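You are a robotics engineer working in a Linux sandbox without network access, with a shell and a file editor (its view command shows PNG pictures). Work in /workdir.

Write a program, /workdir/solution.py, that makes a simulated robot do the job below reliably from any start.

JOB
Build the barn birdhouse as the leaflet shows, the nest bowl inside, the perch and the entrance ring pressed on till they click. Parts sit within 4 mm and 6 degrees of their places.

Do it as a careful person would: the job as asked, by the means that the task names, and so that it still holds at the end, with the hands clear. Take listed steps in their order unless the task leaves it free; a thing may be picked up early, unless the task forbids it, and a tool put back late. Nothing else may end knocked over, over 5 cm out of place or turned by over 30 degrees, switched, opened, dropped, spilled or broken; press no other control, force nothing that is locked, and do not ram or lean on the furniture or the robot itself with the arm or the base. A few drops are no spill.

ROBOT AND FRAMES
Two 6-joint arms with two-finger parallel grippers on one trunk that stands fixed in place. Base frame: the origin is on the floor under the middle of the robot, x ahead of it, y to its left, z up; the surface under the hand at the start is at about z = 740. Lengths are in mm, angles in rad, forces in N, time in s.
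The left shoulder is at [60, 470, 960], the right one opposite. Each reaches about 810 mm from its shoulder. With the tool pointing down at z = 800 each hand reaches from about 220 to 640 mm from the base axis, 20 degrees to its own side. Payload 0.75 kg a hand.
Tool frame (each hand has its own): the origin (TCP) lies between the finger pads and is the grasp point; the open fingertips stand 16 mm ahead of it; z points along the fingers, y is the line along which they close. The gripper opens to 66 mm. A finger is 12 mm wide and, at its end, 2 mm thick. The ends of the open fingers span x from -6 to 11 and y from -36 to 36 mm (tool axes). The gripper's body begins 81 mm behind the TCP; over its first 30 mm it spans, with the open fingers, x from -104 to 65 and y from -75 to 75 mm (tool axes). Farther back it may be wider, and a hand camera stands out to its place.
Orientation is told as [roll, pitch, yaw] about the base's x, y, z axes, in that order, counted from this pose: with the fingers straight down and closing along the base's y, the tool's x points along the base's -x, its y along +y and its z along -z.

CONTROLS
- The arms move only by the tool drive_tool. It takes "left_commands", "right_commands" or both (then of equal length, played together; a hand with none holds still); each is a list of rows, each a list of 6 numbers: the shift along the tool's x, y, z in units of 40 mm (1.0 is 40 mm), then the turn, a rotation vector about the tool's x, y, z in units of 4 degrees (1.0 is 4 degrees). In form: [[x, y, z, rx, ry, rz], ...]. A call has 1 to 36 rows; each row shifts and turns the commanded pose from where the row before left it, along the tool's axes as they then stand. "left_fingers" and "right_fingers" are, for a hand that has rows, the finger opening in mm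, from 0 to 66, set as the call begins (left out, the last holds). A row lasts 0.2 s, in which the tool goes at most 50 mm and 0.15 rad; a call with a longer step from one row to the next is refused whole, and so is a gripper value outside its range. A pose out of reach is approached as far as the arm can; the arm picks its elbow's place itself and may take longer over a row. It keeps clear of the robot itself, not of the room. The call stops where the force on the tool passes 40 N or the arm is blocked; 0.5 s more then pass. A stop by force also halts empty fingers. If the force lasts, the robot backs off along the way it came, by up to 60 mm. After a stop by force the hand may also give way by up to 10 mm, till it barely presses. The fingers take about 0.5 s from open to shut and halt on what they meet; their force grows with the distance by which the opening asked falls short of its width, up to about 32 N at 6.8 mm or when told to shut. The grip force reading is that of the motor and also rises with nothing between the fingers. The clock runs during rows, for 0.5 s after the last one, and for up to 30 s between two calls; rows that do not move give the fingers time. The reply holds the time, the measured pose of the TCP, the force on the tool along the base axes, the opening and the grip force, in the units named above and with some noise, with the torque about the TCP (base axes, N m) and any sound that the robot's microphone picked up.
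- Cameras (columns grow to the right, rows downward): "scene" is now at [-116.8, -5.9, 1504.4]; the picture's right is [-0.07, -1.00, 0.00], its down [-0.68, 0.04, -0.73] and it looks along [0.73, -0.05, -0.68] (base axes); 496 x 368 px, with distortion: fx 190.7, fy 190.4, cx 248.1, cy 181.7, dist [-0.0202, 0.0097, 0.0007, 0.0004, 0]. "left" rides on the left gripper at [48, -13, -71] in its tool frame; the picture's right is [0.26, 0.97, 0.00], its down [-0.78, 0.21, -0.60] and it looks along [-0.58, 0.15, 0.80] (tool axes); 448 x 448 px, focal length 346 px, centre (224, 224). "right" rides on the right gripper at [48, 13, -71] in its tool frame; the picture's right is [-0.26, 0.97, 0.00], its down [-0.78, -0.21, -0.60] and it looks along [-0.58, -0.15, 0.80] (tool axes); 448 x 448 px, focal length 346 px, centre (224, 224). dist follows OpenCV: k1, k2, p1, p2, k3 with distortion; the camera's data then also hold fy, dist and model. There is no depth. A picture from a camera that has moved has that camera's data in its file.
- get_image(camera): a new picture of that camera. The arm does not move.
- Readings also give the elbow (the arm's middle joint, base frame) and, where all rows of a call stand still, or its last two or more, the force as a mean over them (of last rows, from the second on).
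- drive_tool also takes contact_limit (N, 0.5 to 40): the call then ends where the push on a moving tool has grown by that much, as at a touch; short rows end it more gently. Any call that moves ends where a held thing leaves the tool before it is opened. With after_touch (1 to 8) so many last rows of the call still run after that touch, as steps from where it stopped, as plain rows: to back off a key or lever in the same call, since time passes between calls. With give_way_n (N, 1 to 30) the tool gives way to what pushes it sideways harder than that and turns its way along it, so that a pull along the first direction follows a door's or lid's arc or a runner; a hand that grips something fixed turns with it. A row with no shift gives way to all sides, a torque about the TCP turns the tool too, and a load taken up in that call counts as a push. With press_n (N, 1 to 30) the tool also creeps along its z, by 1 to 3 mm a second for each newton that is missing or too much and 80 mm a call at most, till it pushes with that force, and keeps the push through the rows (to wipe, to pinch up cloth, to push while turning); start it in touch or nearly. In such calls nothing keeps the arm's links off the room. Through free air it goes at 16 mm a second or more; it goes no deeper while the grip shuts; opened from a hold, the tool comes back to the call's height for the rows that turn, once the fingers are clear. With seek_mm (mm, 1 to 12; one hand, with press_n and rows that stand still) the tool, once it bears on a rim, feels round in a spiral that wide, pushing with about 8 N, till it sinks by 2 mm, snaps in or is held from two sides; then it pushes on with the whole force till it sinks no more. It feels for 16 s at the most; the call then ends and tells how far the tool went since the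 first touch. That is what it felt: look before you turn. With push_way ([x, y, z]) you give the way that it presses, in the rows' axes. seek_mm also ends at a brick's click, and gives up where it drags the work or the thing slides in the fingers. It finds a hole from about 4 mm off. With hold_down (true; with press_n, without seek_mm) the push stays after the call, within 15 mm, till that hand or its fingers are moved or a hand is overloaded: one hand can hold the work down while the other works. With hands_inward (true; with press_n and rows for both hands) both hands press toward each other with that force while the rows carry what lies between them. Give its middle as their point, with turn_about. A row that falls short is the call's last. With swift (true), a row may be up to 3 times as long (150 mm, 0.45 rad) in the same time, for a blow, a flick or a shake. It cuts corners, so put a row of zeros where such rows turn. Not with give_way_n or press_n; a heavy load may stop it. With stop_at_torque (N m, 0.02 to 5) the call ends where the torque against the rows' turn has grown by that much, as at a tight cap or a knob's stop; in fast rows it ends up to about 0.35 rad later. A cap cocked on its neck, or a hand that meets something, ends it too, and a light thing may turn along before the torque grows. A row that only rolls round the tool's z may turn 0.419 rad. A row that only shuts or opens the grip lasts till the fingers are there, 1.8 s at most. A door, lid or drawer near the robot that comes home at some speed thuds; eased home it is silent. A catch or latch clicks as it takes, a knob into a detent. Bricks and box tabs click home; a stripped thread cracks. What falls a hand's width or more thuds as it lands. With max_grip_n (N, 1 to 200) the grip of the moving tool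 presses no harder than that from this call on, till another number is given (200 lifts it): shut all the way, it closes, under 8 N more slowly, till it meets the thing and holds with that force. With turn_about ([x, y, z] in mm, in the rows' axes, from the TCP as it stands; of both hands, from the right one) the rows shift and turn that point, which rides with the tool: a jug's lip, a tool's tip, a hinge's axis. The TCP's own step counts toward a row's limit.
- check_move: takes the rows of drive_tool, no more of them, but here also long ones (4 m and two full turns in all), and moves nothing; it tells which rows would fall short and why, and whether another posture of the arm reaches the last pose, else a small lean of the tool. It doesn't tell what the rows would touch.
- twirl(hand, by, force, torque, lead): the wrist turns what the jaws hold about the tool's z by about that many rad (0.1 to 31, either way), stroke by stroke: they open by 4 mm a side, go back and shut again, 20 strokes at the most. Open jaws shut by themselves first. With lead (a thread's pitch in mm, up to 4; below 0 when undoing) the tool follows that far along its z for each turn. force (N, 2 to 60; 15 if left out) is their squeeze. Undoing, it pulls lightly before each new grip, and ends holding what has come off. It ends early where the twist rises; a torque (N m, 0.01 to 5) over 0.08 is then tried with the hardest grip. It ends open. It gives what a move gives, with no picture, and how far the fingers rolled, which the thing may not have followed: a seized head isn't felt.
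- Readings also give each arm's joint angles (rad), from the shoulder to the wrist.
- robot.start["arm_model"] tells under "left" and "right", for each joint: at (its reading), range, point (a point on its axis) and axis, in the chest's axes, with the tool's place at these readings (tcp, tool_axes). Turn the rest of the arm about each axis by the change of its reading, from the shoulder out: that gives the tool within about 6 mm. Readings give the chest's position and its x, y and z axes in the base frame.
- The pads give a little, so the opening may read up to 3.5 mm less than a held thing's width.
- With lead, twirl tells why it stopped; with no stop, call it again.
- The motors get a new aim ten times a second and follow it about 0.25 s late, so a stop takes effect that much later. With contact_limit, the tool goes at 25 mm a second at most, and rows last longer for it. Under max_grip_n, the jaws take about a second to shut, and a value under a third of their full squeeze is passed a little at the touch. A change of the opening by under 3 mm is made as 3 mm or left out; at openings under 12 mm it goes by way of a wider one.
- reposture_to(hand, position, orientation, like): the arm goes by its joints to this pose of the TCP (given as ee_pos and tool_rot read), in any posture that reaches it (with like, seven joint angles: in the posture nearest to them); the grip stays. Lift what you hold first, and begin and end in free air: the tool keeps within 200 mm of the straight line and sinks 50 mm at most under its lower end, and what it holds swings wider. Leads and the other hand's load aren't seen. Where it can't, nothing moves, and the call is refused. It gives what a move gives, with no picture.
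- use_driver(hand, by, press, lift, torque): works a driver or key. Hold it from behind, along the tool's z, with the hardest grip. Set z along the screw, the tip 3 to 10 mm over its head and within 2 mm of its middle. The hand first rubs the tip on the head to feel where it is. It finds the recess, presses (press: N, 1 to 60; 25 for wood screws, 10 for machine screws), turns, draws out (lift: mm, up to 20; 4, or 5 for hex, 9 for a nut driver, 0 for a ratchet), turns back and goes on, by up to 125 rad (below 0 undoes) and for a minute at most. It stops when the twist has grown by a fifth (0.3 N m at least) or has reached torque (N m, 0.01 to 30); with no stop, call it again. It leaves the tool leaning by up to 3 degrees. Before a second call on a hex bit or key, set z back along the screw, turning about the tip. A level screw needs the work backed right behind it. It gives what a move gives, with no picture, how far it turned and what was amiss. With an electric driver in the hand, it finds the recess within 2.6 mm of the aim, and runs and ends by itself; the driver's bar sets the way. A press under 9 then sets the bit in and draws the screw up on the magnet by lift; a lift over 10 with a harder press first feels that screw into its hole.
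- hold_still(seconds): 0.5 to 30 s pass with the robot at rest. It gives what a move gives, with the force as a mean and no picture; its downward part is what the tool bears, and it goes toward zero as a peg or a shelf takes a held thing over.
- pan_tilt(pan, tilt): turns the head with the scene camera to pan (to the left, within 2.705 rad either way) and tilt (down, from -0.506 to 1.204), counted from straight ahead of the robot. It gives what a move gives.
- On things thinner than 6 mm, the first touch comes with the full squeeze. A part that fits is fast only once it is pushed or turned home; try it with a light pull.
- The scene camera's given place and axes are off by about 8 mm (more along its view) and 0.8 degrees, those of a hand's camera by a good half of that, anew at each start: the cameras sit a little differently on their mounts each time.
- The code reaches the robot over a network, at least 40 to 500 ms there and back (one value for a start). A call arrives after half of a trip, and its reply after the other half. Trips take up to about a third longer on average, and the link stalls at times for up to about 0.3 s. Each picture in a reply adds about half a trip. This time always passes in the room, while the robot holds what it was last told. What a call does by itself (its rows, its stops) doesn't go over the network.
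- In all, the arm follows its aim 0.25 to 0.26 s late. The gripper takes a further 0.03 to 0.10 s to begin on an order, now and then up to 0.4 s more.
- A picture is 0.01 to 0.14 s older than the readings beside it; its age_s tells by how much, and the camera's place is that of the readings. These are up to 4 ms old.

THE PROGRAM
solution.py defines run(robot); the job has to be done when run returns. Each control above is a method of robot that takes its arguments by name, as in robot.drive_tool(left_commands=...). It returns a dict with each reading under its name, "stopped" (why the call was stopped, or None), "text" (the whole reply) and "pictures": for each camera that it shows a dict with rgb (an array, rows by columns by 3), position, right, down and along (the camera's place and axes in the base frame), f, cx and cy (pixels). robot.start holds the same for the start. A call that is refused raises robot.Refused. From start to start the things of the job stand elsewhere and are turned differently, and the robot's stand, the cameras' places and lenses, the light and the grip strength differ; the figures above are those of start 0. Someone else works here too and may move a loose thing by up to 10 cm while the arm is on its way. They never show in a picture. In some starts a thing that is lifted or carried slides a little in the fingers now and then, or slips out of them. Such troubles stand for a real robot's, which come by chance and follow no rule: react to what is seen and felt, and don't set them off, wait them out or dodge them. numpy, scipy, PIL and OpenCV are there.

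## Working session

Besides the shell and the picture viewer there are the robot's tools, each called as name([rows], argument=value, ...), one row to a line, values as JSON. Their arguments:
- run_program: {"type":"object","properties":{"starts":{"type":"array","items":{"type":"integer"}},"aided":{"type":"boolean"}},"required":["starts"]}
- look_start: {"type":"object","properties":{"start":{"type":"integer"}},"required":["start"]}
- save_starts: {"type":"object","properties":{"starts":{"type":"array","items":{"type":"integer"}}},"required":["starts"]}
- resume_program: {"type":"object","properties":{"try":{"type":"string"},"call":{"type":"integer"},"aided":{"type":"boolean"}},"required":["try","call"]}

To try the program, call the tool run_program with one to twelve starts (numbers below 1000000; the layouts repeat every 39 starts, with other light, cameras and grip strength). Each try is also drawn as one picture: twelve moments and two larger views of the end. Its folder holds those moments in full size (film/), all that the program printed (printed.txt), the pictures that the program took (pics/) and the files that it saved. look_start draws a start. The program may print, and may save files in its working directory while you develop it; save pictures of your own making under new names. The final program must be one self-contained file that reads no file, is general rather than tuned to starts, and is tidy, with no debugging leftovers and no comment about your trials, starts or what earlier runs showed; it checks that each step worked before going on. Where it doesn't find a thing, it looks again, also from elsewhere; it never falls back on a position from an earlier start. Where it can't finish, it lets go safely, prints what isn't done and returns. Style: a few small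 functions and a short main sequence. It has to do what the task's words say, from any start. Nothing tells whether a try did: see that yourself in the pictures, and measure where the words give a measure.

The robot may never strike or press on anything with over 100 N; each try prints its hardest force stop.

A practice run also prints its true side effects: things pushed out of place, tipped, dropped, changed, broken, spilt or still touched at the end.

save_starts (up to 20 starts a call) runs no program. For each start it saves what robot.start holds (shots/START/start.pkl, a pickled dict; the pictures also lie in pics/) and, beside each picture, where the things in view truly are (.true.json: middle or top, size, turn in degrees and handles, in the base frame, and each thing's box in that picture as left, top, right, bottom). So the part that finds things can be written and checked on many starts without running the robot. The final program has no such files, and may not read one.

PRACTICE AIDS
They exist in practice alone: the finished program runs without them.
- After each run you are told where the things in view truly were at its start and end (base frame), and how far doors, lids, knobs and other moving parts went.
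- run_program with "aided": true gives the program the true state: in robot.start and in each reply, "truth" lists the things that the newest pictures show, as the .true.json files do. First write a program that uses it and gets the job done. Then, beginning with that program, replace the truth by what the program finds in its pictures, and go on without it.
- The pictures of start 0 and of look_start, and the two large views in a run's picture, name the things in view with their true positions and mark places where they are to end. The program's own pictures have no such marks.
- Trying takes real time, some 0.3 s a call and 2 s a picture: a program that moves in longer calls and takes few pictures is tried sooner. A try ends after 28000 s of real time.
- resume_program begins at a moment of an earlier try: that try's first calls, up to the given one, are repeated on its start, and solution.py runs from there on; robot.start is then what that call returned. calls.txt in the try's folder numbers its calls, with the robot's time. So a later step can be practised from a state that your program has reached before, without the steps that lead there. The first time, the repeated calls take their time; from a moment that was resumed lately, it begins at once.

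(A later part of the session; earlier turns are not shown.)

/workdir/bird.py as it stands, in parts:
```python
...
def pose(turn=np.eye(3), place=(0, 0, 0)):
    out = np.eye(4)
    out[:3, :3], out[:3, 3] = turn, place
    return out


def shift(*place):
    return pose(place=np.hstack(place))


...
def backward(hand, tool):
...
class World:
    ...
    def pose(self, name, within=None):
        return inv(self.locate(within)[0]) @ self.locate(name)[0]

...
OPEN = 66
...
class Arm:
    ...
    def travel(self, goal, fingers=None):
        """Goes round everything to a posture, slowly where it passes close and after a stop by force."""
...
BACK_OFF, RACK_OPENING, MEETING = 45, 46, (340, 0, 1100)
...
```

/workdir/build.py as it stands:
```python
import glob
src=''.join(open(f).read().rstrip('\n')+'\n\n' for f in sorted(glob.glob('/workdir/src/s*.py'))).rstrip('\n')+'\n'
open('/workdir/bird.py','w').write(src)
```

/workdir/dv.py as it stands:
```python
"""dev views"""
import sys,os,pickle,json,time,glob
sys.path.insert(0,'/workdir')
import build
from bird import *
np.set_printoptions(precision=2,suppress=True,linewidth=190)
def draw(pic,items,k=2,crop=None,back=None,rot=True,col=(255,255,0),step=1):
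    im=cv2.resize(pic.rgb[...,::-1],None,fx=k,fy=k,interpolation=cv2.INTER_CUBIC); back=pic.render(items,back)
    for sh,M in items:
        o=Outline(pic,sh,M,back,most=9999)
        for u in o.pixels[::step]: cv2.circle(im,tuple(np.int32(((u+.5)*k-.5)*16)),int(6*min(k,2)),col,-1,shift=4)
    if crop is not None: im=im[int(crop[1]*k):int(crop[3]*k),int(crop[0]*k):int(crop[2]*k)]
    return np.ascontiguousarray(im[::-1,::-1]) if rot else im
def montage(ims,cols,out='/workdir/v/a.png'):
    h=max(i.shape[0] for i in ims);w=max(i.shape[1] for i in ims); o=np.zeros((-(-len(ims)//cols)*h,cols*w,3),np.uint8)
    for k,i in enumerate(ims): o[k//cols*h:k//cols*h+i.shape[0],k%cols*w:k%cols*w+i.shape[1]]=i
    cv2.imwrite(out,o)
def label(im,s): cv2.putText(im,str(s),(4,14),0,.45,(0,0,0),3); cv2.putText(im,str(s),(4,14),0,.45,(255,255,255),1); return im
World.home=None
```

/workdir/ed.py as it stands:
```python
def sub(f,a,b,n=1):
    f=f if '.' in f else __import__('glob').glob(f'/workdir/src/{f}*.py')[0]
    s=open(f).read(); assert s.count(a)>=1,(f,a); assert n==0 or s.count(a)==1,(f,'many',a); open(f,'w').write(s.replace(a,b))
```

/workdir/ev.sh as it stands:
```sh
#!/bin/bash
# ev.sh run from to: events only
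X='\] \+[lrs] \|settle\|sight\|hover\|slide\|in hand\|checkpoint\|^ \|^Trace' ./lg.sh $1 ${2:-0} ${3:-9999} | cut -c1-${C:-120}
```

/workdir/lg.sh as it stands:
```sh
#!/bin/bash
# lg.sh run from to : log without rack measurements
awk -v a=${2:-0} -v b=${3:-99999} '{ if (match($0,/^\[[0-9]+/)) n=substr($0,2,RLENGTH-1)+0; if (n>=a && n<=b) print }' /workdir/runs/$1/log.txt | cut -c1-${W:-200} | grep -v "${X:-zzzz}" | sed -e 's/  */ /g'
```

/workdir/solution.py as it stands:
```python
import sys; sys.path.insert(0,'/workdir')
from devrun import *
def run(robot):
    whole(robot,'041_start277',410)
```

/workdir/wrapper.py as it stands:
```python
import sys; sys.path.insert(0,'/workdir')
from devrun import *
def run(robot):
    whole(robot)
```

resume_program(try="041_start277", call=410)

```text
start 277: the program ran to its end; ended at 1516 s after 352 calls; force stops 0; side effects: none; picture: runs/043_start277/film.png
truly, at the start (base frame, mm): birdhouse floor middle [441.0, -48.0, 759.0], turned 2.0 degrees; nest bowl middle [547.0, -199.0, 763.0], turned 107.0 degrees; front gable middle [675.0, 110.0, 820.0], turned -90.0 degrees; flower gable middle [680.0, 255.0, 820.0], turned -90.0 degrees; window wall middle [580.0, 252.0, 804.0], turned -90.0 degrees; roof panel middle [680.0, -325.0, 783.0], turned -23.0 degrees; window wall middle [580.0, 108.0, 804.0], turned -90.0 degrees; roof panel middle [610.0, -325.0, 783.0], turned -23.0 degrees; ridge beam middle [740.0, 223.0, 747.0], turned 178.0 degrees; wooden cupola middle [444.0, 306.0, 763.0], turned -81.0 degrees; cupola roof middle [463.0, 136.0, 758.0], turned -26.0 degrees; rooster vane middle [525.0, -272.0, 772.0], turned -90.0 degrees; entrance ring middle [412.0, -270.0, 752.0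], turned 12.0 degrees; wooden perch middle [431.0, -434.0, 752.0], turned -39.0 degrees; birdhouse project board middle [550.0, -70.0, 749.0], turned -90.0 degrees
truly, at the end (base frame, mm): birdhouse floor middle [448.0, 8.0, 759.0], turned 1.0 degrees; front gable middle [449.0, -40.0, 833.0], turned 1.0 degrees; flower gable middle [446.0, 72.0, 833.0], turned 1.0 degrees; roof panel middle [405.0, 18.0, 890.0], turned -179.0 degrees; window wall middle [394.0, 17.0, 817.0], turned -89.0 degrees; roof panel middle [491.0, 19.0, 890.0], turned 1.0 degrees; ridge beam middle [448.0, 19.0, 910.0], turned 1.0 degrees; wooden cupola middle [448.0, 19.0, 936.0], turned 1.0 degrees; cupola roof middle [448.0, 20.0, 958.0], turned 1.0 degrees; rooster vane middle [449.0, 20.0, 984.0], turned 3.0 degrees
ALL DONE []
```

```bash
cd /workdir && ./ev.sh 043_start277 410 520 | head -40; python - <<'E'
import glob,re
ns=[int(re.findall(r'\d+',f)[-1]) for f in sorted(glob.glob('/workdir/runs/043_start277/look_*'))]
print(ns[:16])
E
```

```text
[410 0s] plan beam right -15.3 z [ 0. 0.34 -0.94]
[410 0s] raising beam right -16.4 z [-0.01 -0. -1. ]
[411 842s] touching 7.990354146131118
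[416 857s] raked [-60.66 -0. -0. ] [-55.34 -2.02 0.53]
[419 864s] spot score beam 1.0
[419 864s] plan beam right -15.5 z [ 0. 0.34 -0.94]
[419 864s] raising beam left -0.7 z [ 0.27 -0.65 -0.71]
[419 864s] handle (np.float64(14.0), 2, 'left')
[425 878s] haul [-28. 0. 0.] [0. 0. 0.] [0.3, 0.0, 0.7]
[426 880s] haul [-16.01 -1.91 -0.16] [-16. 0. 0.] [16.7, -4.5, -5.8]
[427 881s] haul [-3.07 -3.17 -0.3 ] [-31.89 -1.9 -0.16] [16.4, -1.6, -6.2]
[427 881s] board moved [-24.61 3.19 0. ] 2.8970114053037066
[431 892s] board [498.68 -65.77 746.34 0.18 0.02 7. ]
[431 892s] plan beam right -15.5 z [ 0. 0.34 -0.94]
[431 892s] raising beam left -0.7 z [ 0.27 -0.65 -0.71]
[431 892s] touching 12.0
[437 909s] raked [-39.13 -0. -0. ] [-32.25 -1.27 0.63]
[440 915s] spot score beam 1.01
[440 915s] plan beam left -15.7 z [-0. -0.34 -0.94]
[440 915s] relay beam left 9.016353951566353 [385.58 197.33 754.21]
[447 933s] gripped beam 26.9 [-0.01 0.32 -0.79 0.15 0.26 -0.09]
[455 954s] set down [ 0.22 -0.2 -0.77 0.28 0.21 -0.01]
[458 958s] plan beam left -0.1 z [-0. -0.62 -0.79]
[458 958s] relay beam left 3.3216170068507336 [402.38 224.6 751.24]
[466 978s] gripped beam 8.9 [ 0.01 -0.37 0.6 0.22 -0.24 -0.15]
[474 996s] set down [ 0.46 3.3 -1.29 0.46 0.05 0.33]
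[477 999s] plan beam left 9.9 z [-0. -0.34 -0.94]
[484 1010s] gripped beam 12.9 [0.16 0.5 0.82 0.01 0. 0.04]
[492 1028s] hampered? 1.7 16.1 0.48
[494 1028s] hook [np.float64(49.1), np.float64(26.3)]
[499 1038s] lean 0.1 [np.float64(54.3), np.float64(-53.5)]
[503 1043s] splay -0.18298708121808716
[503 1043s] off beam 1.1 0.9
[503 1043s] plan first panel right 3.4 z [-0.77 0. -0.64]
[511 1061s] gripped first panel 7.2 [ 0.75 -0.15 2.07 0.16 0.06 0.05]
[520 1082s] hampered? 2.8 2.3 0.42
[413, 419, 421, 431, 433, 440, 442, 444, 449, 452, 458, 461, 463, 468, 471, 477]
```

```bash
cd /workdir && python lk.py 043_start277 413 419 440 c=3; cp wrapper.py solution.py
```

```text
(no output)
```

View /workdir/v/a.png

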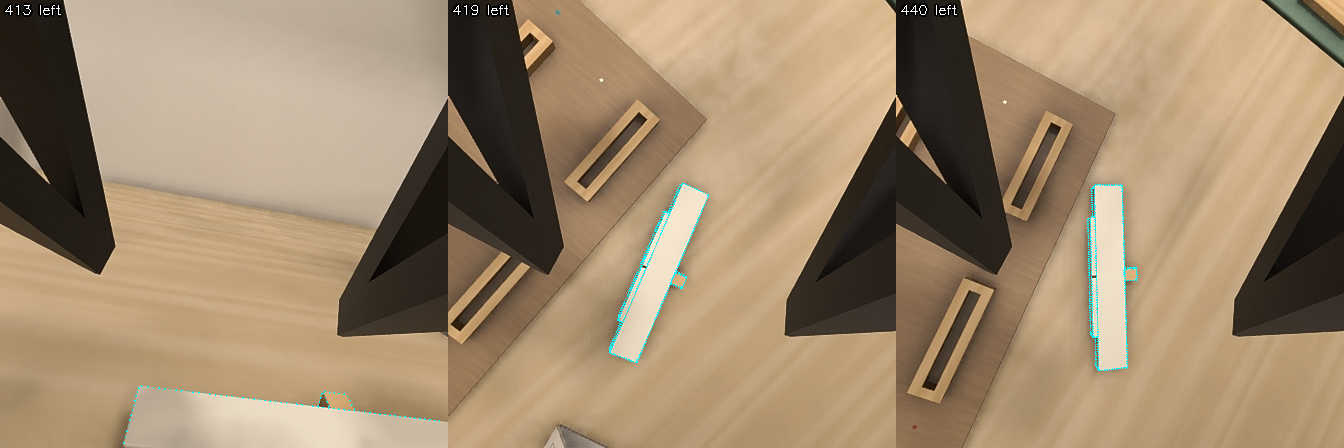

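```bash
cd /workdir && python - <<'E'
from ed import sub
sub('sa','arm.travel(backward(hand, shift(Z * 40) @ self.world.pose(name) @ touch), OPEN)','arm.travel(backward(hand, self.world.pose(name) @ touch @ shift(0, 0, -BACK_OFF - 15)), 30)')
E
python build.py; cat solution.py
```

```text
import sys; sys.path.insert(0,'/workdir')
from devrun import *
def run(robot):
    whole(robot)
```

run_program(starts=[316,355,330,267,268,269,270,271,272,273,274,275])

```text
start 316: the program ran to its end; ended at 1568 s after 673 calls; force stops 2, the hardest at 52 N; side effects: none; picture: runs/044_start316/film.png
truly, at the start (base frame, mm): birdhouse floor middle [441.0, -48.0, 759.0], turned 2.0 degrees; nest bowl middle [547.0, -199.0, 763.0], turned 107.0 degrees; front gable middle [675.0, 110.0, 820.0], turned -90.0 degrees; flower gable middle [680.0, 255.0, 820.0], turned -90.0 degrees; window wall middle [580.0, 252.0, 804.0], turned -90.0 degrees; roof panel middle [680.0, -325.0, 783.0], turned -23.0 degrees; window wall middle [580.0, 108.0, 804.0], turned -90.0 degrees; roof panel middle [610.0, -325.0, 783.0], turned -23.0 degrees; ridge beam middle [740.0, 223.0, 747.0], turned 178.0 degrees; wooden cupola middle [444.0, 306.0, 763.0], turned -81.0 degrees; cupola roof middle [463.0, 136.0, 758.0], turned -26.0 degrees; rooster vane middle [525.0, -272.0, 772.0], turned -90.0 degrees; entrance ring middle [412.0, -270.0, 752.0], turned 12.0 degrees; wooden perch middle [431.0, -434.0, 752.0], turned -39.0 degrees; birdhouse project board middle [550.0, -70.0, 749.0], turned -90.0 degrees
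truly, at the end (base frame, mm): birdhouse floor middle [445.0, 4.0, 759.0], turned 0.0 degrees; front gable middle [446.0, -44.0, 833.0], turned 1.0 degrees; flower gable middle [445.0, 69.0, 833.0], turned 0.0 degrees; window wall middle [499.0, 15.0, 817.0], turned -89.0 degrees; roof panel middle [554.0, 31.0, 821.0], turned -83.0 degrees; window wall middle [391.0, 14.0, 817.0], turned -89.0 degrees; roof panel middle [488.0, 15.0, 890.0], turned 1.0 degrees; ridge beam middle [445.0, 16.0, 910.0], turned 1.0 degrees; wooden cupola middle [444.0, 305.0, 763.0], turned -82.0 degrees; cupola roof middle [460.0, 134.0, 758.0], turned -27.0 degrees; rooster vane middle [516.0, -274.0, 772.0], turned -91.0 degrees; entrance ring middle [446.0, -50.0, 860.0], turned 1.0 degrees; wooden perch middle [446.0, -62.0, 818.0], turned 1.0 degrees
second panel: the second panel is not where it was
second panel: the second panel is out of reach
second panel: the second panel is out of reach
second panel: the second panel is out of reach
second panel: the second panel is out of reach
second panel: the second panel is out of reach
FAILED Trouble('the second panel is out of reach')

start 355: the program ran to its end; ended at 1536 s after 750 calls; force stops 0; side effects: none; picture: runs/044_start355/film.png
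truly, at the start (base frame, mm): birdhouse floor middle [441.0, -48.0, 759.0], turned 2.0 degrees; nest bowl middle [547.0, -199.0, 763.0], turned 107.0 degrees; front gable middle [675.0, 110.0, 820.0], turned -90.0 degrees; flower gable middle [680.0, 255.0, 820.0], turned -90.0 degrees; window wall middle [580.0, 252.0, 804.0], turned -90.0 degrees; roof panel middle [680.0, -325.0, 783.0], turned -23.0 degrees; window wall middle [580.0, 108.0, 804.0], turned -90.0 degrees; roof panel middle [610.0, -325.0, 783.0], turned -23.0 degrees; ridge beam middle [740.0, 223.0, 747.0], turned 178.0 degrees; wooden cupola middle [444.0, 306.0, 763.0], turned -81.0 degrees; cupola roof middle [463.0, 136.0, 758.0], turned -26.0 degrees; rooster vane middle [525.0, -272.0, 772.0], turned -90.0 degrees; entrance ring middle [412.0, -270.0, 752.0], turned 12.0 degrees; wooden perch middle [431.0, -434.0, 752.0], turned -39.0 degrees; birdhouse project board middle [550.0, -70.0, 749.0], turned -90.0 degrees
truly, at the end (base frame, mm): birdhouse floor middle [446.0, 7.0, 759.0], turned 2.0 degrees; front gable middle [447.0, -41.0, 833.0], turned 2.0 degrees; flower gable middle [443.0, 71.0, 833.0], turned 2.0 degrees; roof panel middle [402.0, 16.0, 890.0], turned -178.0 degrees; window wall middle [391.0, 15.0, 817.0], turned -88.0 degrees; roof panel middle [488.0, 19.0, 890.0], turned 2.0 degrees; ridge beam middle [445.0, 17.0, 910.0], turned 2.0 degrees; wooden cupola middle [446.0, 17.0, 936.0], turned 93.0 degrees; cupola roof middle [446.0, 17.0, 958.0], turned 3.0 degrees; rooster vane middle [447.0, 17.0, 984.0], turned 3.0 degrees
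ALL DONE []

start 330: the program ran to its end; ended at 1371 s after 686 calls; force stops 0; side effects: none; picture: runs/044_start330/film.png
truly, at the start (base frame, mm): birdhouse floor middle [404.0, -129.0, 759.0], turned 89.0 degrees; nest bowl middle [561.0, -225.0, 763.0], turned 56.0 degrees; front gable middle [574.0, 50.0, 820.0], turned -90.0 degrees; flower gable middle [579.0, 195.0, 820.0], turned -90.0 degrees; window wall middle [479.0, 192.0, 804.0], turned -90.0 degrees; roof panel middle [578.0, -385.0, 783.0], turned -159.0 degrees; window wall middle [478.0, 48.0, 804.0], turned -90.0 degrees; roof panel middle [508.0, -385.0, 783.0], turned -159.0 degrees; ridge beam middle [426.0, 93.0, 765.0], turned 17.0 degrees; cupola roof middle [627.0, 142.0, 757.0], turned 33.0 degrees; rooster vane middle [423.0, -331.0, 772.0], turned -90.0 degrees; entrance ring middle [271.0, -184.0, 751.0], turned -80.0 degrees; wooden perch middle [461.0, -439.0, 752.0], turned 28.0 degrees; birdhouse project board middle [448.0, -130.0, 749.0], turned -90.0 degrees
truly, at the end (base frame, mm): birdhouse floor middle [352.0, 0.0, 759.0], turned -1.0 degrees; front gable middle [352.0, -49.0, 833.0], turned -1.0 degrees; flower gable middle [353.0, 65.0, 833.0], turned -1.0 degrees; roof panel middle [309.0, 11.0, 890.0], turned 179.0 degrees; window wall middle [298.0, 11.0, 817.0], turned -91.0 degrees; roof panel middle [395.0, 10.0, 890.0], turned -1.0 degrees; ridge beam middle [352.0, 11.0, 910.0], turned -1.0 degrees; wooden cupola middle [353.0, 10.0, 936.0], turned 90.0 degrees; cupola roof middle [353.0, 11.0, 958.0], turned 1.0 degrees; rooster vane middle [354.0, 11.0, 984.0], turned 1.0 degrees
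ALL DONE []

start 267: the program ran to its end; ended at 1315 s after 670 calls; force stops 0; side effects: none; picture: runs/044_start267/film.png
truly, at the start (base frame, mm): birdhouse floor middle [391.0, 44.0, 759.0], turned 175.0 degrees; nest bowl middle [354.0, -109.0, 763.0], turned -12.0 degrees; front gable middle [575.0, 210.0, 820.0], turned -90.0 degrees; flower gable middle [580.0, 355.0, 820.0], turned -90.0 degrees; window wall middle [480.0, 352.0, 804.0], turned -90.0 degrees; roof panel middle [580.0, -225.0, 783.0], turned -121.0 degrees; window wall middle [480.0, 208.0, 804.0], turned -90.0 degrees; roof panel middle [510.0, -225.0, 783.0], turned -121.0 degrees; ridge beam middle [430.0, 237.0, 765.0], turned 13.0 degrees; wooden cupola middle [430.0, 349.0, 763.0], turned 127.0 degrees; cupola roof middle [286.0, 433.0, 758.0], turned 65.0 degrees; rooster vane middle [425.0, -172.0, 772.0], turned -90.0 degrees; entrance ring middle [379.0, -214.0, 752.0], turned -18.0 degrees; wooden perch middle [367.0, -326.0, 752.0], turned 71.0 degrees; birdhouse project board middle [450.0, 30.0, 749.0], turned -90.0 degrees
truly, at the end (base frame, mm): birdhouse floor middle [354.0, 5.0, 759.0], turned 1.0 degrees; front gable middle [355.0, -44.0, 833.0], turned 1.0 degrees; flower gable middle [354.0, 69.0, 833.0], turned 1.0 degrees; roof panel middle [311.0, 15.0, 890.0], turned -179.0 degrees; window wall middle [300.0, 14.0, 817.0], turned -89.0 degrees; roof panel middle [397.0, 16.0, 890.0], turned 1.0 degrees; ridge beam middle [354.0, 16.0, 910.0], turned -179.0 degrees; wooden cupola middle [354.0, 16.0, 936.0], turned -90.0 degrees; cupola roof middle [354.0, 16.0, 958.0], turned -179.0 degrees; rooster vane middle [356.0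, 16.0, 984.0], turned 1.0 degrees
ALL DONE []

start 268: the program ran to its end; ended at 1260 s after 653 calls; force stops 0; side effects: none; picture: runs/044_start268/film.png
truly, at the start (base frame, mm): birdhouse floor middle [420.0, -120.0, 759.0], turned -90.0 degrees; nest bowl middle [590.0, -188.0, 763.0], turned -74.0 degrees; front gable middle [575.0, 60.0, 820.0], turned -90.0 degrees; flower gable middle [580.0, 205.0, 820.0], turned -90.0 degrees; window wall middle [480.0, 202.0, 804.0], turned -90.0 degrees; roof panel middle [580.0, -375.0, 783.0], turned -160.0 degrees; window wall middle [480.0, 58.0, 804.0], turned -90.0 degrees; roof panel middle [510.0, -375.0, 783.0], turned -160.0 degrees; ridge beam middle [282.0, -40.0, 765.0], turned 167.0 degrees; wooden cupola middle [414.0, 275.0, 763.0], turned 67.0 degrees; cupola roof middle [289.0, 138.0, 758.0], turned 154.0 degrees; rooster vane middle [425.0, -322.0, 772.0], turned -90.0 degrees; entrance ring middle [467.0, -387.0, 752.0], turned -5.0 degrees; wooden perch middle [439.0, -475.0, 752.0], turned 121.0 degrees; birdhouse project board middle [450.0, -120.0, 749.0], turned -90.0 degrees
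truly, at the end (base frame, mm): birdhouse floor middle [350.0, 3.0, 759.0], turned 0.0 degrees; front gable middle [350.0, -45.0, 833.0], turned 0.0 degrees; flower gable middle [350.0, 67.0, 833.0], turned 0.0 degrees; roof panel middle [307.0, 14.0, 890.0], turned 180.0 degrees; window wall middle [296.0, 14.0, 817.0], turned -90.0 degrees; roof panel middle [394.0, 13.0, 890.0], turned 0.0 degrees; ridge beam middle [350.0, 14.0, 910.0], turned 0.0 degrees; wooden cupola middle [350.0, 14.0, 936.0], turned 180.0 degrees; cupola roof middle [350.0, 14.0, 958.0], turned -180.0 degrees; rooster vane middle [352.0, 14.0, 984.0], turned 0.0 degrees
near wall: the near wall sticks
ALL DONE []

start 269: the program ran to its end; ended at 1242 s after 622 calls; force stops 0; side effects: none; picture: runs/044_start269/film.png
truly, at the start (base frame, mm): birdhouse floor middle [403.0, 16.0, 759.0], turned 10.0 degrees; nest bowl middle [417.0, -152.0, 763.0], turned 92.0 degrees; front gable middle [625.0, 160.0, 820.0], turned -90.0 degrees; flower gable middle [630.0, 305.0, 820.0], turned -90.0 degrees; window wall middle [530.0, 302.0, 804.0], turned -90.0 degrees; roof panel middle [630.0, -275.0, 783.0], turned -34.0 degrees; window wall middle [530.0, 158.0, 804.0], turned -90.0 degrees; roof panel middle [560.0, -275.0, 783.0], turned -34.0 degrees; ridge beam middle [437.0, 256.0, 765.0], turned 0.0 degrees; wooden cupola middle [508.0, 391.0, 761.0], turned -178.0 degrees; cupola roof middle [355.0, 348.0, 758.0], turned -79.0 degrees; rooster vane middle [475.0, -222.0, 772.0], turned -90.0 degrees; entrance ring middle [336.0, -331.0, 752.0], turned 31.0 degrees; wooden perch middle [447.0, -400.0, 752.0], turned -106.0 degrees; birdhouse project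 board middle [500.0, -20.0, 749.0], turned -90.0 degrees
truly, at the end (base frame, mm): birdhouse floor middle [387.0, 10.0, 759.0], turned 2.0 degrees; front gable middle [390.0, -39.0, 833.0], turned 2.0 degrees; flower gable middle [384.0, 73.0, 833.0], turned 3.0 degrees; roof panel middle [344.0, 17.0, 890.0], turned -177.0 degrees; window wall middle [333.0, 17.0, 817.0], turned -88.0 degrees; roof panel middle [430.0, 21.0, 890.0], turned 3.0 degrees; ridge beam middle [387.0, 20.0, 910.0], turned 3.0 degrees; wooden cupola middle [387.0, 20.0, 936.0], turned 3.0 degrees; cupola roof middle [388.0, 20.0, 958.0], turned 3.0 degrees; rooster vane middle [389.0, 20.0, 984.0], turned 3.0 degrees
cupola: the cupola is not where it was
ALL DONE []

start 270: the program ran to its end; ended at 952 s after 356 calls; force stops 0; side effects: none; picture: runs/044_start270/film.png
truly, at the start (base frame, mm): birdhouse floor middle [566.0, -283.0, 759.0], turned 6.0 degrees; nest bowl middle [426.0, -156.0, 763.0], turned 158.0 degrees; front gable middle [626.0, -45.0, 820.0], turned -90.0 degrees; flower gable middle [631.0, 100.0, 820.0], turned -90.0 degrees; window wall middle [531.0, 97.0, 804.0], turned -90.0 degrees; roof panel middle [630.0, -480.0, 783.0], turned -178.0 degrees; window wall middle [531.0, -47.0, 804.0], turned -90.0 degrees; roof panel middle [560.0, -480.0, 783.0], turned -178.0 degrees; ridge beam middle [475.0, -9.0, 765.0], turned -165.0 degrees; wooden cupola middle [448.0, 183.0, 762.0], turned 27.0 degrees; cupola roof middle [339.0, 38.0, 758.0], turned 92.0 degrees; rooster vane middle [475.0, -426.0, 772.0], turned -90.0 degrees; entrance ring middle [334.0, -263.0, 752.0], turned 51.0 degrees; wooden perch middle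 [393.0, -604.0, 752.0], turned -87.0 degrees; birdhouse project board middle [500.0, -225.0, 749.0], turned -90.0 degrees
truly, at the end (base frame, mm): birdhouse floor middle [395.0, 3.0, 759.0], turned 1.0 degrees; nest bowl middle [395.0, 13.0, 775.0], turned -59.0 degrees; front gable middle [614.0, -39.0, 820.0], turned -89.0 degrees; flower gable middle [615.0, 106.0, 820.0], turned -89.0 degrees; window wall middle [540.0, 66.0, 760.0], turned -89.0 degrees; roof panel middle [630.0, -474.0, 783.0], turned -60.0 degrees; window wall middle [519.0, -43.0, 804.0], turned -89.0 degrees; roof panel middle [559.0, -475.0, 783.0], turned -60.0 degrees; ridge beam middle [358.0, -422.0, 765.0], turned 2.0 degrees; wooden cupola middle [417.0, 197.0, 757.0], turned 21.0 degrees; cupola roof middle [414.0, -273.0, 758.0], turned -88.0 degrees; rooster vane middle [473.0, -424.0, 772.0], turned -89.0 degrees; entrance ring middle [373.0, -174.0, 752.0], turned 54.0 degrees; wooden perch middle [396.0, -604.0, 753.0], turned -86.0 degrees; birdhouse project board middle [493.0, -222.0, 749.0], turned -89.0 degrees
far wall: the far wall is not where it was
far wall: the far wall is not where it was
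far wall: the far wall is not where it was
far wall: the far wall is not where it was
far wall: the far wall is not where it was
far wall: the far wall is not where it was
FAILED Lost('the far wall is not where it was')

start 271: the program ran to its end; ended at 1343 s after 657 calls; force stops 0; side effects: none; picture: runs/044_start271/film.png
truly, at the start (base frame, mm): birdhouse floor middle [380.0, -119.0, 759.0], turned -107.0 degrees; nest bowl middle [586.0, -171.0, 763.0], turned 38.0 degrees; front gable middle [575.0, 60.0, 820.0], turned -90.0 degrees; flower gable middle [580.0, 205.0, 820.0], turned -90.0 degrees; window wall middle [480.0, 202.0, 804.0], turned -90.0 degrees; roof panel middle [580.0, -375.0, 783.0], turned -98.0 degrees; window wall middle [480.0, 58.0, 804.0], turned -90.0 degrees; roof panel middle [510.0, -375.0, 783.0], turned -98.0 degrees; ridge beam middle [423.0, 126.0, 765.0], turned 6.0 degrees; wooden cupola middle [377.0, 251.0, 763.0], turned -29.0 degrees; cupola roof middle [293.0, 29.0, 758.0], turned 72.0 degrees; rooster vane middle [425.0, -321.0, 772.0], turned -90.0 degrees; entrance ring middle [325.0, -339.0, 752.0], turned -156.0 degrees; wooden perch middle [436.0, -509.0, 752.0], turned 59.0 degrees; birdhouse project board middle [450.0, -120.0, 749.0], turned -90.0 degrees; birdhouse leaflet middle [751.0, -61.0, 873.0], turned -91.0 degrees
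truly, at the end (base frame, mm): birdhouse floor middle [353.0, 10.0, 759.0], turned 0.0 degrees; front gable middle [353.0, -39.0, 833.0], turned 0.0 degrees; flower gable middle [352.0, 74.0, 833.0], turned 0.0 degrees; roof panel middle [309.0, 19.0, 890.0], turned -180.0 degrees; window wall middle [299.0, 19.0, 817.0], turned -90.0 degrees; roof panel middle [396.0, 19.0, 890.0], turned 0.0 degrees; ridge beam middle [353.0, 19.0, 910.0], turned 0.0 degrees; wooden cupola middle [353.0, 19.0, 936.0], turned 180.0 degrees; cupola roof middle [353.0, 19.0, 958.0], turned 1.0 degrees; rooster vane middle [354.0, 19.0, 984.0], turned 1.0 degrees
ALL DONE []

start 272: the program ran to its end; ended at 1733 s after 806 calls; force stops 0; side effects: none; picture: runs/044_start272/film.png
truly, at the start (base frame, mm): birdhouse floor middle [409.0, -34.0, 759.0], turned 0.0 degrees; nest bowl middle [585.0, -186.0, 763.0], turned 51.0 degrees; front gable middle [625.0, 110.0, 820.0], turned -90.0 degrees; flower gable middle [630.0, 255.0, 820.0], turned -90.0 degrees; window wall middle [530.0, 252.0, 804.0], turned -90.0 degrees; roof panel middle [630.0, -325.0, 783.0], turned -39.0 degrees; window wall middle [530.0, 108.0, 804.0], turned -90.0 degrees; roof panel middle [560.0, -325.0, 783.0], turned -39.0 degrees; ridge beam middle [332.0, 239.0, 765.0], turned 2.0 degrees; wooden cupola middle [426.0, 329.0, 763.0], turned 23.0 degrees; cupola roof middle [369.0, 105.0, 758.0], turned -52.0 degrees; rooster vane middle [475.0, -271.0, 772.0], turned -90.0 degrees; entrance ring middle [425.0, -316.0, 752.0], turned 28.0 degrees; wooden perch middle [508.0, -467.0, 752.0], turned -35.0 degrees; birdhouse project board middle [500.0, -70.0, 749.0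], turned -90.0 degrees
truly, at the end (base frame, mm): birdhouse floor middle [385.0, 7.0, 759.0], turned 2.0 degrees; front gable middle [387.0, -41.0, 833.0], turned 2.0 degrees; flower gable middle [382.0, 72.0, 833.0], turned 2.0 degrees; roof panel middle [342.0, 16.0, 890.0], turned -177.0 degrees; window wall middle [331.0, 15.0, 817.0], turned -88.0 degrees; roof panel middle [428.0, 19.0, 890.0], turned 3.0 degrees; ridge beam middle [385.0, 18.0, 910.0], turned 3.0 degrees; wooden cupola middle [385.0, 18.0, 936.0], turned -177.0 degrees; cupola roof middle [385.0, 17.0, 958.0], turned -177.0 degrees; rooster vane middle [387.0, 17.0, 984.0], turned 3.0 degrees
bowl: the bowl is not where it was
flower gable: the flower gable sticks
ring: there is no room to press the ring on
ring: there is no room to press the ring on
cupola: the cupola is not where it was
ALL DONE []

start 273: the program ran to its end; ended at 1432 s after 741 calls; force stops 0; side effects: none; picture: runs/044_start273/film.png
truly, at the start (base frame, mm): birdhouse floor middle [460.0, -33.0, 759.0], turned -103.0 degrees; nest bowl middle [372.0, -174.0, 763.0], turned 97.0 degrees; front gable middle [575.0, 160.0, 820.0], turned -90.0 degrees; flower gable middle [580.0, 305.0, 820.0], turned -90.0 degrees; window wall middle [480.0, 302.0, 804.0], turned -90.0 degrees; roof panel middle [580.0, -275.0, 783.0], turned -170.0 degrees; window wall middle [480.0, 158.0, 804.0], turned -90.0 degrees; roof panel middle [510.0, -275.0, 783.0], turned -170.0 degrees; ridge beam middle [334.0, 244.0, 765.0], turned -87.0 degrees; wooden cupola middle [340.0, 365.0, 763.0], turned -139.0 degrees; cupola roof middle [284.0, 101.0, 758.0], turned 177.0 degrees; rooster vane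 middle [425.0, -222.0, 772.0], turned -90.0 degrees; entrance ring middle [313.0, -350.0, 752.0], turned 109.0 degrees; wooden perch middle [385.0, -387.0, 752.0], turned -8.0 degrees; birdhouse project board middle [450.0, -20.0, 749.0], turned -90.0 degrees
truly, at the end (base frame, mm): birdhouse floor middle [360.0, 8.0, 759.0], turned 0.0 degrees; front gable middle [361.0, -40.0, 833.0], turned 0.0 degrees; flower gable middle [360.0, 72.0, 833.0], turned 0.0 degrees; roof panel middle [317.0, 18.0, 890.0], turned -180.0 degrees; window wall middle [306.0, 18.0, 817.0], turned -90.0 degrees; roof panel middle [403.0, 18.0, 890.0], turned 0.0 degrees; ridge beam middle [361.0, 19.0, 910.0], turned 0.0 degrees; wooden cupola middle [361.0, 19.0, 936.0], turned 91.0 degrees; cupola roof middle [361.0, 19.0, 958.0], turned -179.0 degrees; rooster vane middle [363.0, 19.0, 984.0], turned 1.0 degrees
ALL DONE []

start 274: the program ran to its end; ended at 1278 s after 647 calls; force stops 0; side effects: none; picture: runs/044_start274/film.png
truly, at the start (base frame, mm): birdhouse floor middle [391.0, -113.0, 759.0], turned -89.0 degrees; nest bowl middle [360.0, -252.0, 763.0], turned -179.0 degrees; front gable middle [577.0, 56.0, 820.0], turned -89.0 degrees; flower gable middle [580.0, 201.0, 820.0], turned -89.0 degrees; window wall middle [480.0, 197.0, 804.0], turned -89.0 degrees; roof panel middle [586.0, -379.0, 783.0], turned -91.0 degrees; window wall middle [481.0, 53.0, 804.0], turned -89.0 degrees; roof panel middle [516.0, -380.0, 783.0], turned -91.0 degrees; ridge beam middle [345.0, 137.0, 765.0], turned -93.0 degrees; wooden cupola middle [407.0, 204.0, 763.0], turned -10.0 degrees; cupola roof middle [299.0, 193.0, 758.0],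 turned 134.0 degrees; rooster vane middle [430.0, -328.0, 772.0], turned -89.0 degrees; entrance ring middle [320.0, -333.0, 752.0], turned 151.0 degrees; wooden perch middle [477.0, -453.0, 752.0], turned 133.0 degrees; birdhouse project board middle [453.0, -126.0, 749.0], turned -89.0 degrees
truly, at the end (base frame, mm): birdhouse floor middle [355.0, 1.0, 759.0], turned 1.0 degrees; front gable middle [355.0, -48.0, 833.0], turned 1.0 degrees; flower gable middle [354.0, 65.0, 833.0], turned 1.0 degrees; roof panel middle [311.0, 10.0, 890.0], turned -179.0 degrees; window wall middle [301.0, 10.0, 817.0], turned -89.0 degrees; roof panel middle [397.0, 11.0, 890.0], turned 1.0 degrees; ridge beam middle [354.0, 10.0, 910.0], turned -179.0 degrees; wooden cupola middle [354.0, 11.0, 936.0], turned 91.0 degrees; cupola roof middle [354.0, 11.0, 958.0], turned -179.0 degrees; rooster vane middle [355.0, 11.0, 984.0], turned 2.0 degrees
bowl: the bowl is not where it was
ALL DONE []

start 275: the program ran to its end; ended at 1534 s after 687 calls; force stops 0; side effects: none; picture: runs/044_start275/film.png
truly, at the start (base frame, mm): birdhouse floor middle [470.0, -20.0, 759.0], turned -90.0 degrees; nest bowl middle [415.0, -152.0, 763.0], turned -37.0 degrees; front gable middle [625.0, 160.0, 820.0], turned -90.0 degrees; flower gable middle [630.0, 305.0, 820.0], turned -90.0 degrees; window wall middle [530.0, 302.0, 804.0], turned -90.0 degrees; roof panel middle [630.0, -275.0, 783.0], turned -158.0 degrees; window wall middle [530.0, 158.0, 804.0], turned -90.0 degrees; roof panel middle [560.0, -275.0, 783.0], turned -158.0 degrees; ridge beam middle [471.0, 175.0, 765.0], turned 25.0 degrees; wooden cupola middle [359.0, 364.0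, 763.0], turned -17.0 degrees; cupola roof middle [340.0, 301.0, 758.0], turned -179.0 degrees; rooster vane middle [475.0, -222.0, 772.0], turned -90.0 degrees; entrance ring middle [500.0, -302.0, 752.0], turned -158.0 degrees; wooden perch middle [371.0, -326.0, 752.0], turned 73.0 degrees; birdhouse project board middle [500.0, -20.0, 749.0], turned -90.0 degrees
truly, at the end (base frame, mm): birdhouse floor middle [392.0, 8.0, 759.0], turned 1.0 degrees; front gable middle [394.0, -40.0, 833.0], turned 1.0 degrees; flower gable middle [391.0, 73.0, 833.0], turned 1.0 degrees; roof panel middle [349.0, 18.0, 890.0], turned -178.0 degrees; window wall middle [338.0, 17.0, 817.0], turned -89.0 degrees; roof panel middle [435.0, 20.0, 890.0], turned 2.0 degrees; ridge beam middle [392.0, 20.0, 910.0], turned 1.0 degrees; wooden cupola middle [393.0, 20.0, 936.0], turned 91.0 degrees; cupola roof middle [393.0, 20.0, 958.0], turned -179.0 degrees; rooster vane middle [394.0, 20.0, 984.0], turned 1.0 degrees
cupola: the cupola is not where it was
ALL DONE []
```

```bash
cd /workdir; C=200 ./ev.sh 044_start316 575 673 | grep -v "haul\|spot score" | head -30; echo; ./ev.sh 044_start270 0 356 | grep -v "spot score\|haul" | tail -45
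```

```text
[577 1294s] splay False
[577 1294s] off first panel 1.1 0.3
[577 1294s] plan second panel left -16.5 z [ 0.77 -0. -0.64]
[577 1294s] handle (np.float64(8.77944913815951), 37, 'right')
[588 1327s] board moved [-48.6 -4.7 -0. ] -5.8730911710770375
[592 1337s] board [479.6 -69.35 746.97 0.03 0.04 1.19]
[592 1337s] plan second panel right 3.5 z [-0.77 0. -0.64]
[602 1359s] gripped second panel 7.0 [-0.17 0.49 0.95 0.22 -0.01 0.08]
[605 1368s] !! drive_tool stopped in row 25 (right hand): the force on the tool passed its limit at 52 N (the readings are from after the stop); the commanded pose is now the measured one None time:
[606 1371s] !! drive_tool stopped in row 7 (right hand): the force on the tool passed its limit at 48 N (the readings are from after the stop); the commanded pose is now the measured one None time: 
[607 1374s] !! drive_tool stopped in row 8 (right hand): the held thing left the tool; the commanded pose is now the measured one None time: 1373.9 | left_ee_pos: [254.7, 425.8, 1059.9] | left_tool_
[607 1374s] TROUBLE the second panel is not where it was
[641 1484s] plan second panel right -1.5 z [ 1. -0. -0.]
[641 1484s] raising second panel left -2.6 z [ 0.8 -0.58 0.16]
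[641 1484s] TROUBLE the second panel is out of reach
[641 1484s] plan second panel right -1.5 z [ 1. -0. -0.]
[641 1484s] raising second panel left -2.6 z [ 0.8 -0.58 0.16]
[641 1484s] TROUBLE the second panel is out of reach
[641 1484s] plan second panel right -1.5 z [ 1. -0. -0.]
[641 1484s] raising second panel left -2.6 z [ 0.8 -0.58 0.16]
[641 1484s] TROUBLE the second panel is out of reach
[641 1484s] plan second panel right -1.5 z [ 1. -0. -0.]
[641 1484s] raising second panel left -2.6 z [ 0.8 -0.58 0.16]
[641 1484s] TROUBLE the second panel is out of reach
[641 1484s] plan second panel right -1.5 z [ 1. -0. -0.]
[641 1484s] raising second panel left -2.6 z [ 0.8 -0.58 0.16]
[641 1484s] TROUBLE the second panel is out of reach
[641 1484s] Traceback (most recent call last):
bird.Trouble: the second panel is out of reach


[142 377s] hampered? 1.3 6.1 0.37
[154 394s] splay False
[154 394s] off bowl 1.7 0.1
[154 394s] plan far wall left 10.3 z [ 0.64 -0. -0.77]
[163 412s] gripped far wall 7.0 [-0.1 0.01 1.28 0.02 0.04 -0.09]
[166 417s] !! drive_tool stopped in row 7 (left hand): the held thing left the tool; the commanded pose is now the measu
[166 417s] TROUBLE the far wall is not where it was
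[200 522s] plan far wall right -0.0 z [ 0.64 -0. -0.77]
[200 522s] raising far wall right -0.7 z [ 0.8 0.24 -0.54]
[200 522s] handle (np.float64(9.115425244837088), 9, 'left')
[200 522s] relay ring right 11.995370932152076 [ 378.83 -173.55 751.47]
[210 549s] gripped ring 46.4 [ 0.02 -0.05 -0.39 0.12 0.33 -0.02]
[217 559s] set down [ 0.02 0.11 0.33 -0. 0. 0.02]
[220 563s] plan far wall right -0.0 z [ 0.64 -0. -0.77]
[220 563s] raising far wall right -0.7 z [ 0.8 0.24 -0.54]
[220 563s] handle (np.float64(9.111933236151923), 9, 'left')
[230 586s] board moved [-24.44 4.1 0. ] 2.83618755880418
[234 594s] board [ 484.9 -220.43 745.4 -0.19 0.11 1.74]
[234 594s] plan far wall right -2.6 z [ 0.77 -0. -0.64]
[234 594s] raising far wall right -7.0 z [ 0.48 0.59 -0.65]
[234 594s] handle (np.float64(12.185429473210982), 9, 'left')
[243 612s] board moved [-26.21 2.86 0. ] 3.019412155098584
[247 621s] board [ 471.55 -218.77 745.31 -0.2 0.16 3.46]
[247 621s] plan far wall right -1.0 z [ 0.77 -0. -0.64]
[247 621s] raising far wall right -1.8 z [ 0.79 0.29 -0.54]
[247 621s] handle (np.float64(11.783466731799447), 9, 'left')
[256 639s] board moved [-24.41 2.88 0. ] 2.8061656162127377
[260 650s] board [ 459.87 -216.08 745.15 -0.18 0.26 5.09]
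[260 650s] plan far wall left 3.5 z [-0.94 0. -0.34]
[263 661s] TROUBLE the far wall is not where it was
[295 759s] plan far wall left 10.4 z [-0.64 0. -0.77]
[297 766s] TROUBLE the far wall is not where it was
[299 769s] plan far wall right -1.6 z [-0.5 0. -0.87]
[299 769s] raising far wall left 10.7 z [ 0.92 -0.16 -0.37]
[302 784s] TROUBLE the far wall is not where it was
[334 892s] plan far wall left 10.4 z [-0.64 0. -0.77]
[336 900s] TROUBLE the far wall is not where it was
[338 902s] plan far wall left 10.2 z [ 0.64 -0. -0.77]
[340 915s] TROUBLE the far wall is not where it was
[340 915s] Traceback (most recent call last):
bird.Lost: the far wall is not where it was

[340 915s] handle (np.float64(9.491448643069997), 9, 'left')
[351 939s] board moved [54.83 -8.43 -0. ] -6.282732351328314
[355 948s] board [ 492.74 -221.75 745.33 -0.21 0.22 1.17]
```

```bash
cd /workdir && sed -n '/^60[0-9] /p' runs/044_start316/moves.txt; X=zzz W=400 ./lg.sh 044_start316 602 607 | cut -c1-140; sed -n '/^16[0-9] /p' runs/044_start270/moves.txt;  X=zzz ./lg.sh 044_start270 163 166 | cut -c1-140; ls runs/044_start316/film; cat t25.py | head -40
```

```text
600 1355.9 drive_tool right 5 [ 617.7 -397.4  797.9] F [ 3. -1.  1.] w 32.0 q [-0.137, 1.286, 0.686, 0.847, 1.441, 1.196]
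601 1357.7 drive_tool right 5 [ 616.9 -396.2  795.7] F [ 8. -2. -1.] w 32.0 q [-0.136, 1.287, 0.692, 0.848, 1.436, 1.195]
602 1359.3 drive_tool right 4 [ 616.9 -396.1  796.1] F [-12.   3.   0.] w 7.0 q [-0.135, 1.286, 0.693, 0.848, 1.435, 1.197]
603 1361.8 drive_tool right 8 [ 616.1 -396.   819.5] F [12. -1. -6.] w 7.0 q [-0.136, 1.243, 0.699, 0.845, 1.466, 1.233]
605 1368.5 drive_tool right 30 [ 382.3  -66.4 1043.4] F [ 0. -2.  3.] w 20.2 q [0.518, 0.696, 1.19, 1.285, 1.487, 1.732]
606 1370.8 drive_tool right 14 [ 378.5  -67.  1046.3] F [ 1. -2.  1.] w 21.8 q [0.518, 0.681, 1.221, 1.312, 1.483, 1.797]
607 1373.9 drive_tool right 18 [354.  -62.7 984.2] F [-1.  0. -1.] w 0.0 q [0.562, 0.74, 1.297, 1.246, 1.458, 2.022]
608 1375.6 drive_tool right 4 [354.9 -64.4 982.9] F [-0.  1. -2.] w 32.0 q [0.559, 0.741, 1.296, 1.237, 1.46, 2.024]
609 1378.1 drive_tool right 8 [ 380.5 -101.9  999.9] F [-1.  1. -5.] w 32.0 q [0.465, 0.726, 1.256, 1.191, 1.555, 2.04]
[602 1359s] gripped second panel 7.0 [-0.17 0.49 0.95 0.22 -0.01 0.08]
[604 1362s] r second panel: ok q0.57 f0.68 n115 s3.8 d6.5/0.8
[604 1362s] in hand second panel 7.0 [-5.4 3.58 -1.99 0.46 0.16 0.49]
[605 1368s] !! drive_tool stopped in row 25 (right hand): the force on the tool passed its limit at 52 N (the readings are from after the st
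[606 1371s] !! drive_tool stopped in row 7 (right hand): the force on the tool passed its limit at 48 N (the readings are from after the sto
[607 1374s] !! drive_tool stopped in row 8 (right hand): the held thing left the tool; the commanded pose is now the measured one None time:
[607 1374s] TROUBLE the second panel is not where it was
160 407.9 drive_tool left 4 [533.  108.5 853.2] F [ 4. -1.  2.] w 32.1 q [-0.455, 0.97, 1.047, -0.821, 0.929, -1.618]
161 409.4 drive_tool left 5 [531.2 109.6 852.4] F [1. 0. 1.] w 32.1 q [-0.453, 0.972, 1.045, -0.815, 0.943, -1.623]
162 411.0 drive_tool left 5 [532.1 111.1 850.8] F [ 7. -2. -0.] w 32.1 q [-0.452, 0.971, 1.051, -0.815, 0.933, -1.624]
163 412.4 drive_tool left 4 [532.2 110.7 850.8] F [ 8. -2.  3.] w 7.0 q [-0.452, 0.972, 1.051, -0.819, 0.933, -1.619]
164 414.6 drive_tool left 8 [528.8 112.6 870.5] F [-1. -0. -5.] w 7.0 q [-0.452, 0.939, 1.035, -0.779, 0.986, -1.682]
166 417.4 drive_tool left 11 [473.9  41.6 890.4] F [-2. -0. -1.] w 0.0 q [-0.627, 0.879, 1.068, -0.725, 0.903, -1.864]
167 418.8 drive_tool left 4 [473.9  41.8 890.3] F [ 4. -2. -1.] w 32.1 q [-0.627, 0.879, 1.067, -0.722, 0.904, -1.865]
168 421.0 drive_tool left 8 [473.7  67.7 921.3] F [ 9. -7. -2.] w 32.1 q [-0.586, 0.793, 1.109, -0.701, 0.972, -1.862]
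169 423.6 drive_tool left 10 [494.9 107.2 969.7] F [-1. -0. -5.] w 65.9 q [-0.583, 0.681, 1.071, -0.383, 1.016, -2.637]
[163 412s] gripped far wall 7.0 [-0.1 0.01 1.28 0.02 0.04 -0.09]
[165 415s] l far wall: ok q0.38 f0.66 n309 s1.3 d4.0/1.7
[165 415s] in hand far wall 7.0 [-0.15 0.82 1.22 0.85 1.29 0.55]
[166 417s] !! drive_tool stopped in row 7 (left hand): the held thing left the tool; the commanded pose is now the measured one None time: 4
[166 417s] TROUBLE the far wall is not where it was
00_0s.png
01_45s.png
02_100s.png
03_185s.png
04_268s.png
05_386s.png
06_539s.png
07_746s.png
08_974s.png
09_1199s.png
10_1401s.png
11_1568s.png
import sys,pickle,re
from bird import *
np.set_printoptions(precision=1,suppress=True,linewidth=150)
run,n,name,hand,a,b=sys.argv[1:]
w=pickle.load(open(f'runs/{run}/look_{int(n):04d}.pkl','rb'))['after']
print(w.pose(name).round(3), w.state[w.slot[hand]]*1000)
for l in open(f'runs/{run}/moves.txt'):
    k=int(l.split()[0])
    if int(a)<=k<=int(b) and hand in l:
        w.read[hand]=np.array(eval(l.split(' q ')[1])); T=w.pose(hand)
        tips=np.vstack([finger_section(37,s,16) for s in (-1,1)])
        P=carry(T,tips); Q=carry(inv(w.pose(name)),P)
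        print(k,'tcp',T[:3,3],'tips world',P.min(0),P.max(0),'in part',Q.min(0),Q.max(0),'leeway',leeway(w.joints(hand)).round(3))
```

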